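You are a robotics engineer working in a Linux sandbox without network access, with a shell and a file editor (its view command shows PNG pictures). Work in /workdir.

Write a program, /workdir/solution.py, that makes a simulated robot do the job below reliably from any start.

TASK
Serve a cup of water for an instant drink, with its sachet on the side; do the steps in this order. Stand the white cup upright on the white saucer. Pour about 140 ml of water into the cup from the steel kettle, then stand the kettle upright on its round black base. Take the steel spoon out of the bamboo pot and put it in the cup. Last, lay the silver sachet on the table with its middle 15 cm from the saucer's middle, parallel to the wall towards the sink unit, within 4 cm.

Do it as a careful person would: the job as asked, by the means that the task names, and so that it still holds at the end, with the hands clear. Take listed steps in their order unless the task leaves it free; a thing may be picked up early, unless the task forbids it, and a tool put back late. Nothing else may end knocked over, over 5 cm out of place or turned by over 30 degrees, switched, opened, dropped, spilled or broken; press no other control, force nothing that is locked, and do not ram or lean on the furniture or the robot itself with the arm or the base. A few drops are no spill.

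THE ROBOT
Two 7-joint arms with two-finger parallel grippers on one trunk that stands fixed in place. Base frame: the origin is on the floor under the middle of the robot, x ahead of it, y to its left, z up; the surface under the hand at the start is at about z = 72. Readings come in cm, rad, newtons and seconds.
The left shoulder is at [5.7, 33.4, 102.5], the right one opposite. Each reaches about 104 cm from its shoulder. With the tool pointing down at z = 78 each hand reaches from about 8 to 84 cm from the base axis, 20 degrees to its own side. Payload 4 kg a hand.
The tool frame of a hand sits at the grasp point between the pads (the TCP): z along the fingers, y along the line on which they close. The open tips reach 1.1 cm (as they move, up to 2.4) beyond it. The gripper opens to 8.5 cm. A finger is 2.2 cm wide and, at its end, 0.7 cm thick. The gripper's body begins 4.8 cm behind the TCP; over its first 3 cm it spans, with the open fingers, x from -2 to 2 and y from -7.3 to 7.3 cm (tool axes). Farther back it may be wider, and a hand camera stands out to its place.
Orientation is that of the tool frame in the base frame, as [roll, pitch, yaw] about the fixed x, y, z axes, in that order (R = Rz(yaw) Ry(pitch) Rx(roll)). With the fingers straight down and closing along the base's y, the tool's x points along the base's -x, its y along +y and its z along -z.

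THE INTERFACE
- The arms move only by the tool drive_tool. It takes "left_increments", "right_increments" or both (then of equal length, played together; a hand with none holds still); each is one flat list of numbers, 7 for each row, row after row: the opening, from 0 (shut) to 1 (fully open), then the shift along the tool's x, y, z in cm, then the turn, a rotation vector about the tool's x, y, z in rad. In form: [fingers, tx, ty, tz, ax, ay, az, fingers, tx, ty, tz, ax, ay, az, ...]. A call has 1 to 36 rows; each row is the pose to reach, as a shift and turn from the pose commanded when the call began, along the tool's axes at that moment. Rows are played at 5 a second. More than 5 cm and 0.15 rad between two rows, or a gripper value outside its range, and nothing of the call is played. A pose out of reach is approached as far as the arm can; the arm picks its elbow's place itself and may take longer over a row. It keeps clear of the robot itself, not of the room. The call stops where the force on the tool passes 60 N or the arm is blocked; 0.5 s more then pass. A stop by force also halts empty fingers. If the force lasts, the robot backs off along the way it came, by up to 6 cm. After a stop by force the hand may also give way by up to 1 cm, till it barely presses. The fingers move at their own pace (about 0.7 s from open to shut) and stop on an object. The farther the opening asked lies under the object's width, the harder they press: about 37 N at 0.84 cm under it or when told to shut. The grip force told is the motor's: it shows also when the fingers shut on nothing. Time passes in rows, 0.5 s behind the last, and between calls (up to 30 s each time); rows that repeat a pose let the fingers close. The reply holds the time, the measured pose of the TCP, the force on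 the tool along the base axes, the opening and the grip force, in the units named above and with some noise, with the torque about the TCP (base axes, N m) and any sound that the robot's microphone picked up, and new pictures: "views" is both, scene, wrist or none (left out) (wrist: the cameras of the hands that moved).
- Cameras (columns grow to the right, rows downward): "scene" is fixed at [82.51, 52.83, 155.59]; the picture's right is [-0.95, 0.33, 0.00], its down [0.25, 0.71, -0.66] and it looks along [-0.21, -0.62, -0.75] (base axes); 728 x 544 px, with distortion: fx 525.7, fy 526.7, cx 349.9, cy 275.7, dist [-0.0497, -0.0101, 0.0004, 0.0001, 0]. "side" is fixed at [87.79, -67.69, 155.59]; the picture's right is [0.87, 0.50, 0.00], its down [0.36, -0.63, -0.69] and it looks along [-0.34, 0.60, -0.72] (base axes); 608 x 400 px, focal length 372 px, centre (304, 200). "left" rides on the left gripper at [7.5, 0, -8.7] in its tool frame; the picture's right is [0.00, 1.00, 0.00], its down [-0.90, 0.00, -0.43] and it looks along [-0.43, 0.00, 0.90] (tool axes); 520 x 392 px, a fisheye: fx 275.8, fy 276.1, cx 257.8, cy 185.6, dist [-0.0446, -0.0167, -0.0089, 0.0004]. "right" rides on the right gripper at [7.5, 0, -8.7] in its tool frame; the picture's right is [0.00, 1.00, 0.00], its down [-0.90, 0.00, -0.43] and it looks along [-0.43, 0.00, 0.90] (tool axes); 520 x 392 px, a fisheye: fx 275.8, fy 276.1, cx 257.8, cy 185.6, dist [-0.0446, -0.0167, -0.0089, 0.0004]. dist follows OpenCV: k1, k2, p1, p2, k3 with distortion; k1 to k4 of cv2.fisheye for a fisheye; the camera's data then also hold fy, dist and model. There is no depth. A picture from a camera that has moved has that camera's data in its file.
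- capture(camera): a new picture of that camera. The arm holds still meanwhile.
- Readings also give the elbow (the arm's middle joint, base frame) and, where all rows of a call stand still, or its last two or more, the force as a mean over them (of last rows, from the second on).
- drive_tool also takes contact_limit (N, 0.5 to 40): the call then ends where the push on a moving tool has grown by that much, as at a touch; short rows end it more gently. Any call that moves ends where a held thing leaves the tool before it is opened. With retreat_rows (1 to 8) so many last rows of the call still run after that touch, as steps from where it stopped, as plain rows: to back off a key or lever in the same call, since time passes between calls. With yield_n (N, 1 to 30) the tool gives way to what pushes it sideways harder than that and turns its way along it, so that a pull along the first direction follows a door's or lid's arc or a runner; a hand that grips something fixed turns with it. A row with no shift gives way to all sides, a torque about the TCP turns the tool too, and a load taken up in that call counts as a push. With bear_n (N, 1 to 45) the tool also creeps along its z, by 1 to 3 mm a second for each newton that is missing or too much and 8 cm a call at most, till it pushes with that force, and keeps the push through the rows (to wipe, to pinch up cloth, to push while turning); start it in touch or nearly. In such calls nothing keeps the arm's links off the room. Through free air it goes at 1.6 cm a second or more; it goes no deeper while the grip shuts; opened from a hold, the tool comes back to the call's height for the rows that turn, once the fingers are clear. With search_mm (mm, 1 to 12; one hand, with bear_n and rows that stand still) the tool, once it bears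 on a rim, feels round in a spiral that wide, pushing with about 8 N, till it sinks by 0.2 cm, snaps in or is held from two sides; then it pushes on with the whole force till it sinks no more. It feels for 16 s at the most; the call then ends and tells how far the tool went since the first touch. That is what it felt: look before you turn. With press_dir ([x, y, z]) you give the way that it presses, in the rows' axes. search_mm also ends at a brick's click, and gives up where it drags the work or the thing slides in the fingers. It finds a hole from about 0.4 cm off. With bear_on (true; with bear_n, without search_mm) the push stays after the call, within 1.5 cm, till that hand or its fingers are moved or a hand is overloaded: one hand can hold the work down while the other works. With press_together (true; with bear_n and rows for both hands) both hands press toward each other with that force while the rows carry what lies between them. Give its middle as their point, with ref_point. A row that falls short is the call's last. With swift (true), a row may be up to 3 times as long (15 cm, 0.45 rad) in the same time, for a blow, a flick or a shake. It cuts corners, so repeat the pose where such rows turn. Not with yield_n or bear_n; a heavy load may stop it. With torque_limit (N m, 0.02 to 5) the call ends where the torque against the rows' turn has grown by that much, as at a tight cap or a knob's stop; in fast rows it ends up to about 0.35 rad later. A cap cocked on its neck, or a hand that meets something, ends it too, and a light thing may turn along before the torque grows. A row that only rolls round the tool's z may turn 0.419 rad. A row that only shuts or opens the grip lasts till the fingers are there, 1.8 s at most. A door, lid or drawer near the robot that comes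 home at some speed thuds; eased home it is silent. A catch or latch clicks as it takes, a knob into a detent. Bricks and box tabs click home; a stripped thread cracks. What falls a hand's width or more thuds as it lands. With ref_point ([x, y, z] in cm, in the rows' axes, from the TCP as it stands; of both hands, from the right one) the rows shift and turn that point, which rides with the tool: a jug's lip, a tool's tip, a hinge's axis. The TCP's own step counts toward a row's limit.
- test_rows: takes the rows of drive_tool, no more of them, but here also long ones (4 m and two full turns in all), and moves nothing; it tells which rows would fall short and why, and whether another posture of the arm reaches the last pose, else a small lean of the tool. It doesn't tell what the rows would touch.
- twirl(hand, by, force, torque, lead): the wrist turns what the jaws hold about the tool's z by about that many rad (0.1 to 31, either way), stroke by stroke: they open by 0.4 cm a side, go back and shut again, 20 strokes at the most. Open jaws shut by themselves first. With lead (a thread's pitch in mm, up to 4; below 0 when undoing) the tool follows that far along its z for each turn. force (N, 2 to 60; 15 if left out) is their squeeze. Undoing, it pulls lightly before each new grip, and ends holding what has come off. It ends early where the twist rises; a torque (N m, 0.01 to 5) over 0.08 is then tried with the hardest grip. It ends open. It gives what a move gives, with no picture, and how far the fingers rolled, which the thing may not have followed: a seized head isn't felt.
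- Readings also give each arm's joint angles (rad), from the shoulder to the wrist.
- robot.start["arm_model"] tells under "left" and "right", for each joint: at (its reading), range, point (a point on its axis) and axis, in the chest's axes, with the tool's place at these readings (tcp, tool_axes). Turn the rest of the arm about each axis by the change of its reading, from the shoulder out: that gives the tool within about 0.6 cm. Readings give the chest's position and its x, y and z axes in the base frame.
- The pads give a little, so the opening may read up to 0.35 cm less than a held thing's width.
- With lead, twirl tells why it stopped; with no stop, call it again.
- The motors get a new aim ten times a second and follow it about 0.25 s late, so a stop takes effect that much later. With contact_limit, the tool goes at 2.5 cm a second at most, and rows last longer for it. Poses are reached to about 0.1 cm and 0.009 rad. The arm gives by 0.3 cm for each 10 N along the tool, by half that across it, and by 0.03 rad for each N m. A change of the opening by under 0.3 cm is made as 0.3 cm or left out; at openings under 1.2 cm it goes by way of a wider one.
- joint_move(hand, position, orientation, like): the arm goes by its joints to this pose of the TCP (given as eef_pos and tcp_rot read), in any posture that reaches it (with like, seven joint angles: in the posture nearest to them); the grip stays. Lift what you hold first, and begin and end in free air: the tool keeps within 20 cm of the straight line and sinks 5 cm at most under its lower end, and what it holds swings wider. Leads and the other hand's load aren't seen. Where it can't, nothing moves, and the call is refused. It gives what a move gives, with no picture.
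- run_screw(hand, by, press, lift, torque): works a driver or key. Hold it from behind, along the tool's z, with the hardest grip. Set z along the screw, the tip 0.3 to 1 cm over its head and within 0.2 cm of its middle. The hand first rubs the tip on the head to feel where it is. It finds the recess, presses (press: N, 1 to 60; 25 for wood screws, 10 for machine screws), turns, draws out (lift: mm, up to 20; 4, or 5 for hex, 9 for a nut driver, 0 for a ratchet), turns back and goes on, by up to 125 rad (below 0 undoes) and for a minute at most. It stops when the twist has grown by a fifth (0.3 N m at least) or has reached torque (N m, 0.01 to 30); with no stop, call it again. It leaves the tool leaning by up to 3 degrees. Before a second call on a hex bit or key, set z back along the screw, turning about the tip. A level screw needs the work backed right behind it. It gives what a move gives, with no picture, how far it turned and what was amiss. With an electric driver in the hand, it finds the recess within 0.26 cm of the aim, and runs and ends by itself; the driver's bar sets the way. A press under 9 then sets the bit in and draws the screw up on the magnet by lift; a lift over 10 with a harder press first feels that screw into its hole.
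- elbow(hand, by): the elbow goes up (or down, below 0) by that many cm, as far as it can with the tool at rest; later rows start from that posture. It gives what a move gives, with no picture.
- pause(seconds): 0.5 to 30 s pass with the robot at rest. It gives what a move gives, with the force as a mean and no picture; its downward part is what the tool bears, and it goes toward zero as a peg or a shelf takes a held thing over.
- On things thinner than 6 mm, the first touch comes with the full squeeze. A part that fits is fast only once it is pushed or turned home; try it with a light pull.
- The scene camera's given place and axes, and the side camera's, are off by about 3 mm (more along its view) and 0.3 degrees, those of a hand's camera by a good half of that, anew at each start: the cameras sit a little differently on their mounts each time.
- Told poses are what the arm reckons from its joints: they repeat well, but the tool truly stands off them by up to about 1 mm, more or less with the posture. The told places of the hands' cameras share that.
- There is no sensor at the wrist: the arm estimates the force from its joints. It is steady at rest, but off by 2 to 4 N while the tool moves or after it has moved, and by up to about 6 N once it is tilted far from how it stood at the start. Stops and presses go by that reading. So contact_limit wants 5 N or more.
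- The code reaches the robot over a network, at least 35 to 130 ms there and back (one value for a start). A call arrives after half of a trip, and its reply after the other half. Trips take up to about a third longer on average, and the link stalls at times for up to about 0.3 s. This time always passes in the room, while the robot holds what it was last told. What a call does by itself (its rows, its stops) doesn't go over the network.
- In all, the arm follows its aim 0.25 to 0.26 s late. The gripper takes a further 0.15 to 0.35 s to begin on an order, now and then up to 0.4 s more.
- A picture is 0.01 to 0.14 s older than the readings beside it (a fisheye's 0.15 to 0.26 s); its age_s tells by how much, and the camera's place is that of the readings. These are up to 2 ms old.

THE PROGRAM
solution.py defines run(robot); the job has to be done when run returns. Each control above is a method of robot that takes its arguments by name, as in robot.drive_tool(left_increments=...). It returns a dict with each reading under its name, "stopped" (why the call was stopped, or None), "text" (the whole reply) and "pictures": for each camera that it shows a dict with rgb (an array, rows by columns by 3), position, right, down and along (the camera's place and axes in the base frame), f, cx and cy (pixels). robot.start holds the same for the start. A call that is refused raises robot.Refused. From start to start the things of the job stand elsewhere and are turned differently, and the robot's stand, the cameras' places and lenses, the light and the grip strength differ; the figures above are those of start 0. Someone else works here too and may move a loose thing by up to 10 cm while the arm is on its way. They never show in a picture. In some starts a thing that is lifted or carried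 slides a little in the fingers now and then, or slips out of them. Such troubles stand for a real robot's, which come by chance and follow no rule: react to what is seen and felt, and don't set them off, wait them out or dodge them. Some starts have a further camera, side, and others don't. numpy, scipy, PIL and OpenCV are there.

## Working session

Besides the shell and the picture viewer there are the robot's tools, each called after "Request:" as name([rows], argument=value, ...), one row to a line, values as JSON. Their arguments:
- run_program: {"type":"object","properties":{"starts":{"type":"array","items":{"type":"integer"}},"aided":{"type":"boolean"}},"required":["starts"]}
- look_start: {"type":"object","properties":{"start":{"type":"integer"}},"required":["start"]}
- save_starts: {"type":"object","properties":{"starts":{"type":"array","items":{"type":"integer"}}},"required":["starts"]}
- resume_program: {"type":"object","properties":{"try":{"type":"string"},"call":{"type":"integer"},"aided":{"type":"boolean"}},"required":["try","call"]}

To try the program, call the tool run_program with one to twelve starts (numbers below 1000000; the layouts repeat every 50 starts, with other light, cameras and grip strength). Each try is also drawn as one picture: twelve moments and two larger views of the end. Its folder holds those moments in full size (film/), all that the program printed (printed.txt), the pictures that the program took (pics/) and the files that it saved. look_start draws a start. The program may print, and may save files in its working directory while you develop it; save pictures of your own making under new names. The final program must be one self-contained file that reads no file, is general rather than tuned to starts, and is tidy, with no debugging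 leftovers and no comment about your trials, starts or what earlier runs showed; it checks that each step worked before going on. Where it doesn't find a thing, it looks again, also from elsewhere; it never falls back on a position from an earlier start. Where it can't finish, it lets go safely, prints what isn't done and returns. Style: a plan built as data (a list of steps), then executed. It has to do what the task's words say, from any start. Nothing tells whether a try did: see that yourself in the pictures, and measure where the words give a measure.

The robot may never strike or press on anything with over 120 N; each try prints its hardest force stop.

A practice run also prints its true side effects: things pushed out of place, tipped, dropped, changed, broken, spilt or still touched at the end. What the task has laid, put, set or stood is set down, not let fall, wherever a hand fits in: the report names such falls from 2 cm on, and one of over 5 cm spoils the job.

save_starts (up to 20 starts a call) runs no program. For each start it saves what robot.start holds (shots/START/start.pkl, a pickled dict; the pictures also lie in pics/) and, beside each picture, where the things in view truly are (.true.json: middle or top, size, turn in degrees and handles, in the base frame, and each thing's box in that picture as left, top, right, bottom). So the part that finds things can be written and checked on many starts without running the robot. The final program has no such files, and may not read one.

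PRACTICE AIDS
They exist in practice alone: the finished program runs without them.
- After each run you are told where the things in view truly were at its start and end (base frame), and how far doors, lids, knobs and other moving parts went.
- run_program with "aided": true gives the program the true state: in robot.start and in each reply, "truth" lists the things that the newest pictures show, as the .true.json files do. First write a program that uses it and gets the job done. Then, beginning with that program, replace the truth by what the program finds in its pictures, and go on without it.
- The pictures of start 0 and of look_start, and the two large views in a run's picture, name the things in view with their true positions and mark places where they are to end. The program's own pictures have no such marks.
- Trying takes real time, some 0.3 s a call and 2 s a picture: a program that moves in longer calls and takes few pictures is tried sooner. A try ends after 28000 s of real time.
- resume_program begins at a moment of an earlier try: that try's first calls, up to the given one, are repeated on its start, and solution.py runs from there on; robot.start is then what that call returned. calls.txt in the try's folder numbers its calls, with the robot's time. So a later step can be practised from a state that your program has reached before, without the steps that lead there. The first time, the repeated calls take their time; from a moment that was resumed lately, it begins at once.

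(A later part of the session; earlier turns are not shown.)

View /tmp/v.png

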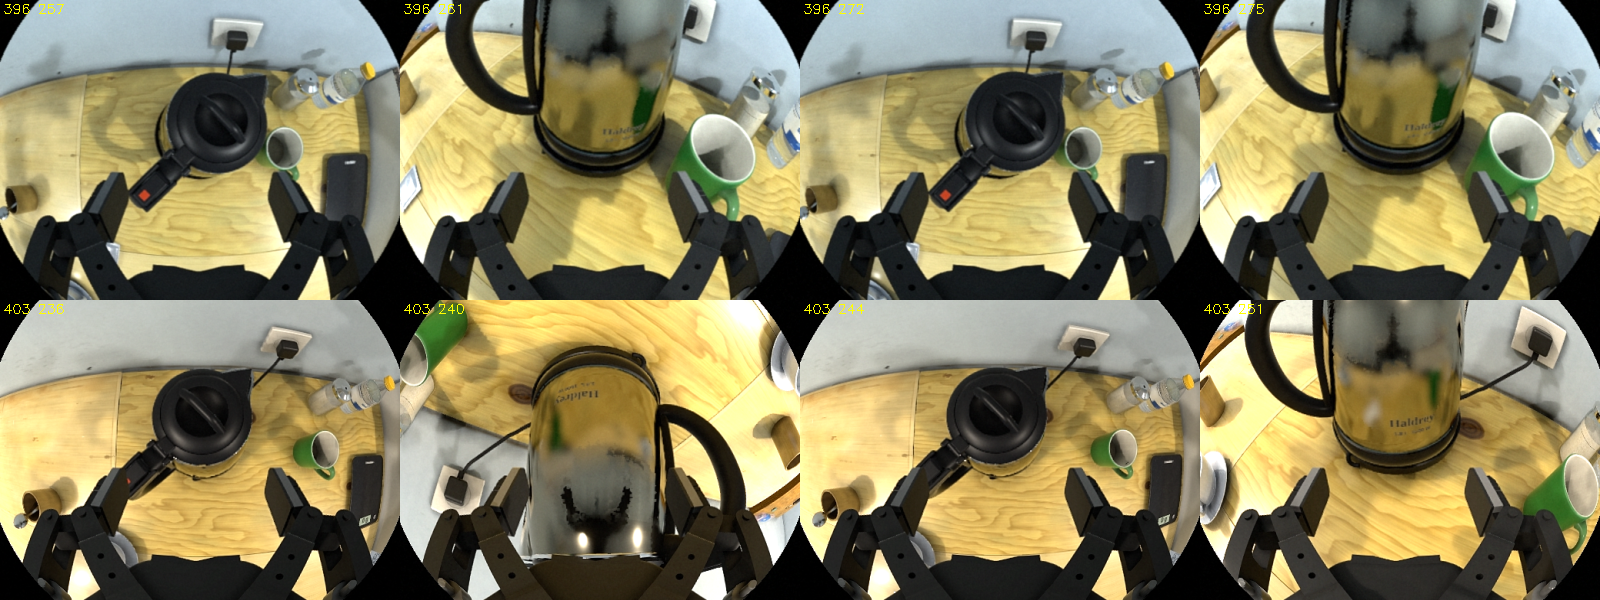

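```bash
cd /workdir
cmp solution.py /tmp/final_d.py && echo same; grep -nE "truth|open\(|pickle|imwrite|imread|\.save|sleep" solution.py
```

```text
same
1254:    def ways_into_open(self, spoon):
1291:            self.things['spoon'] = self.carry_spoon(self.ways_into_open(spoon), **room)
```

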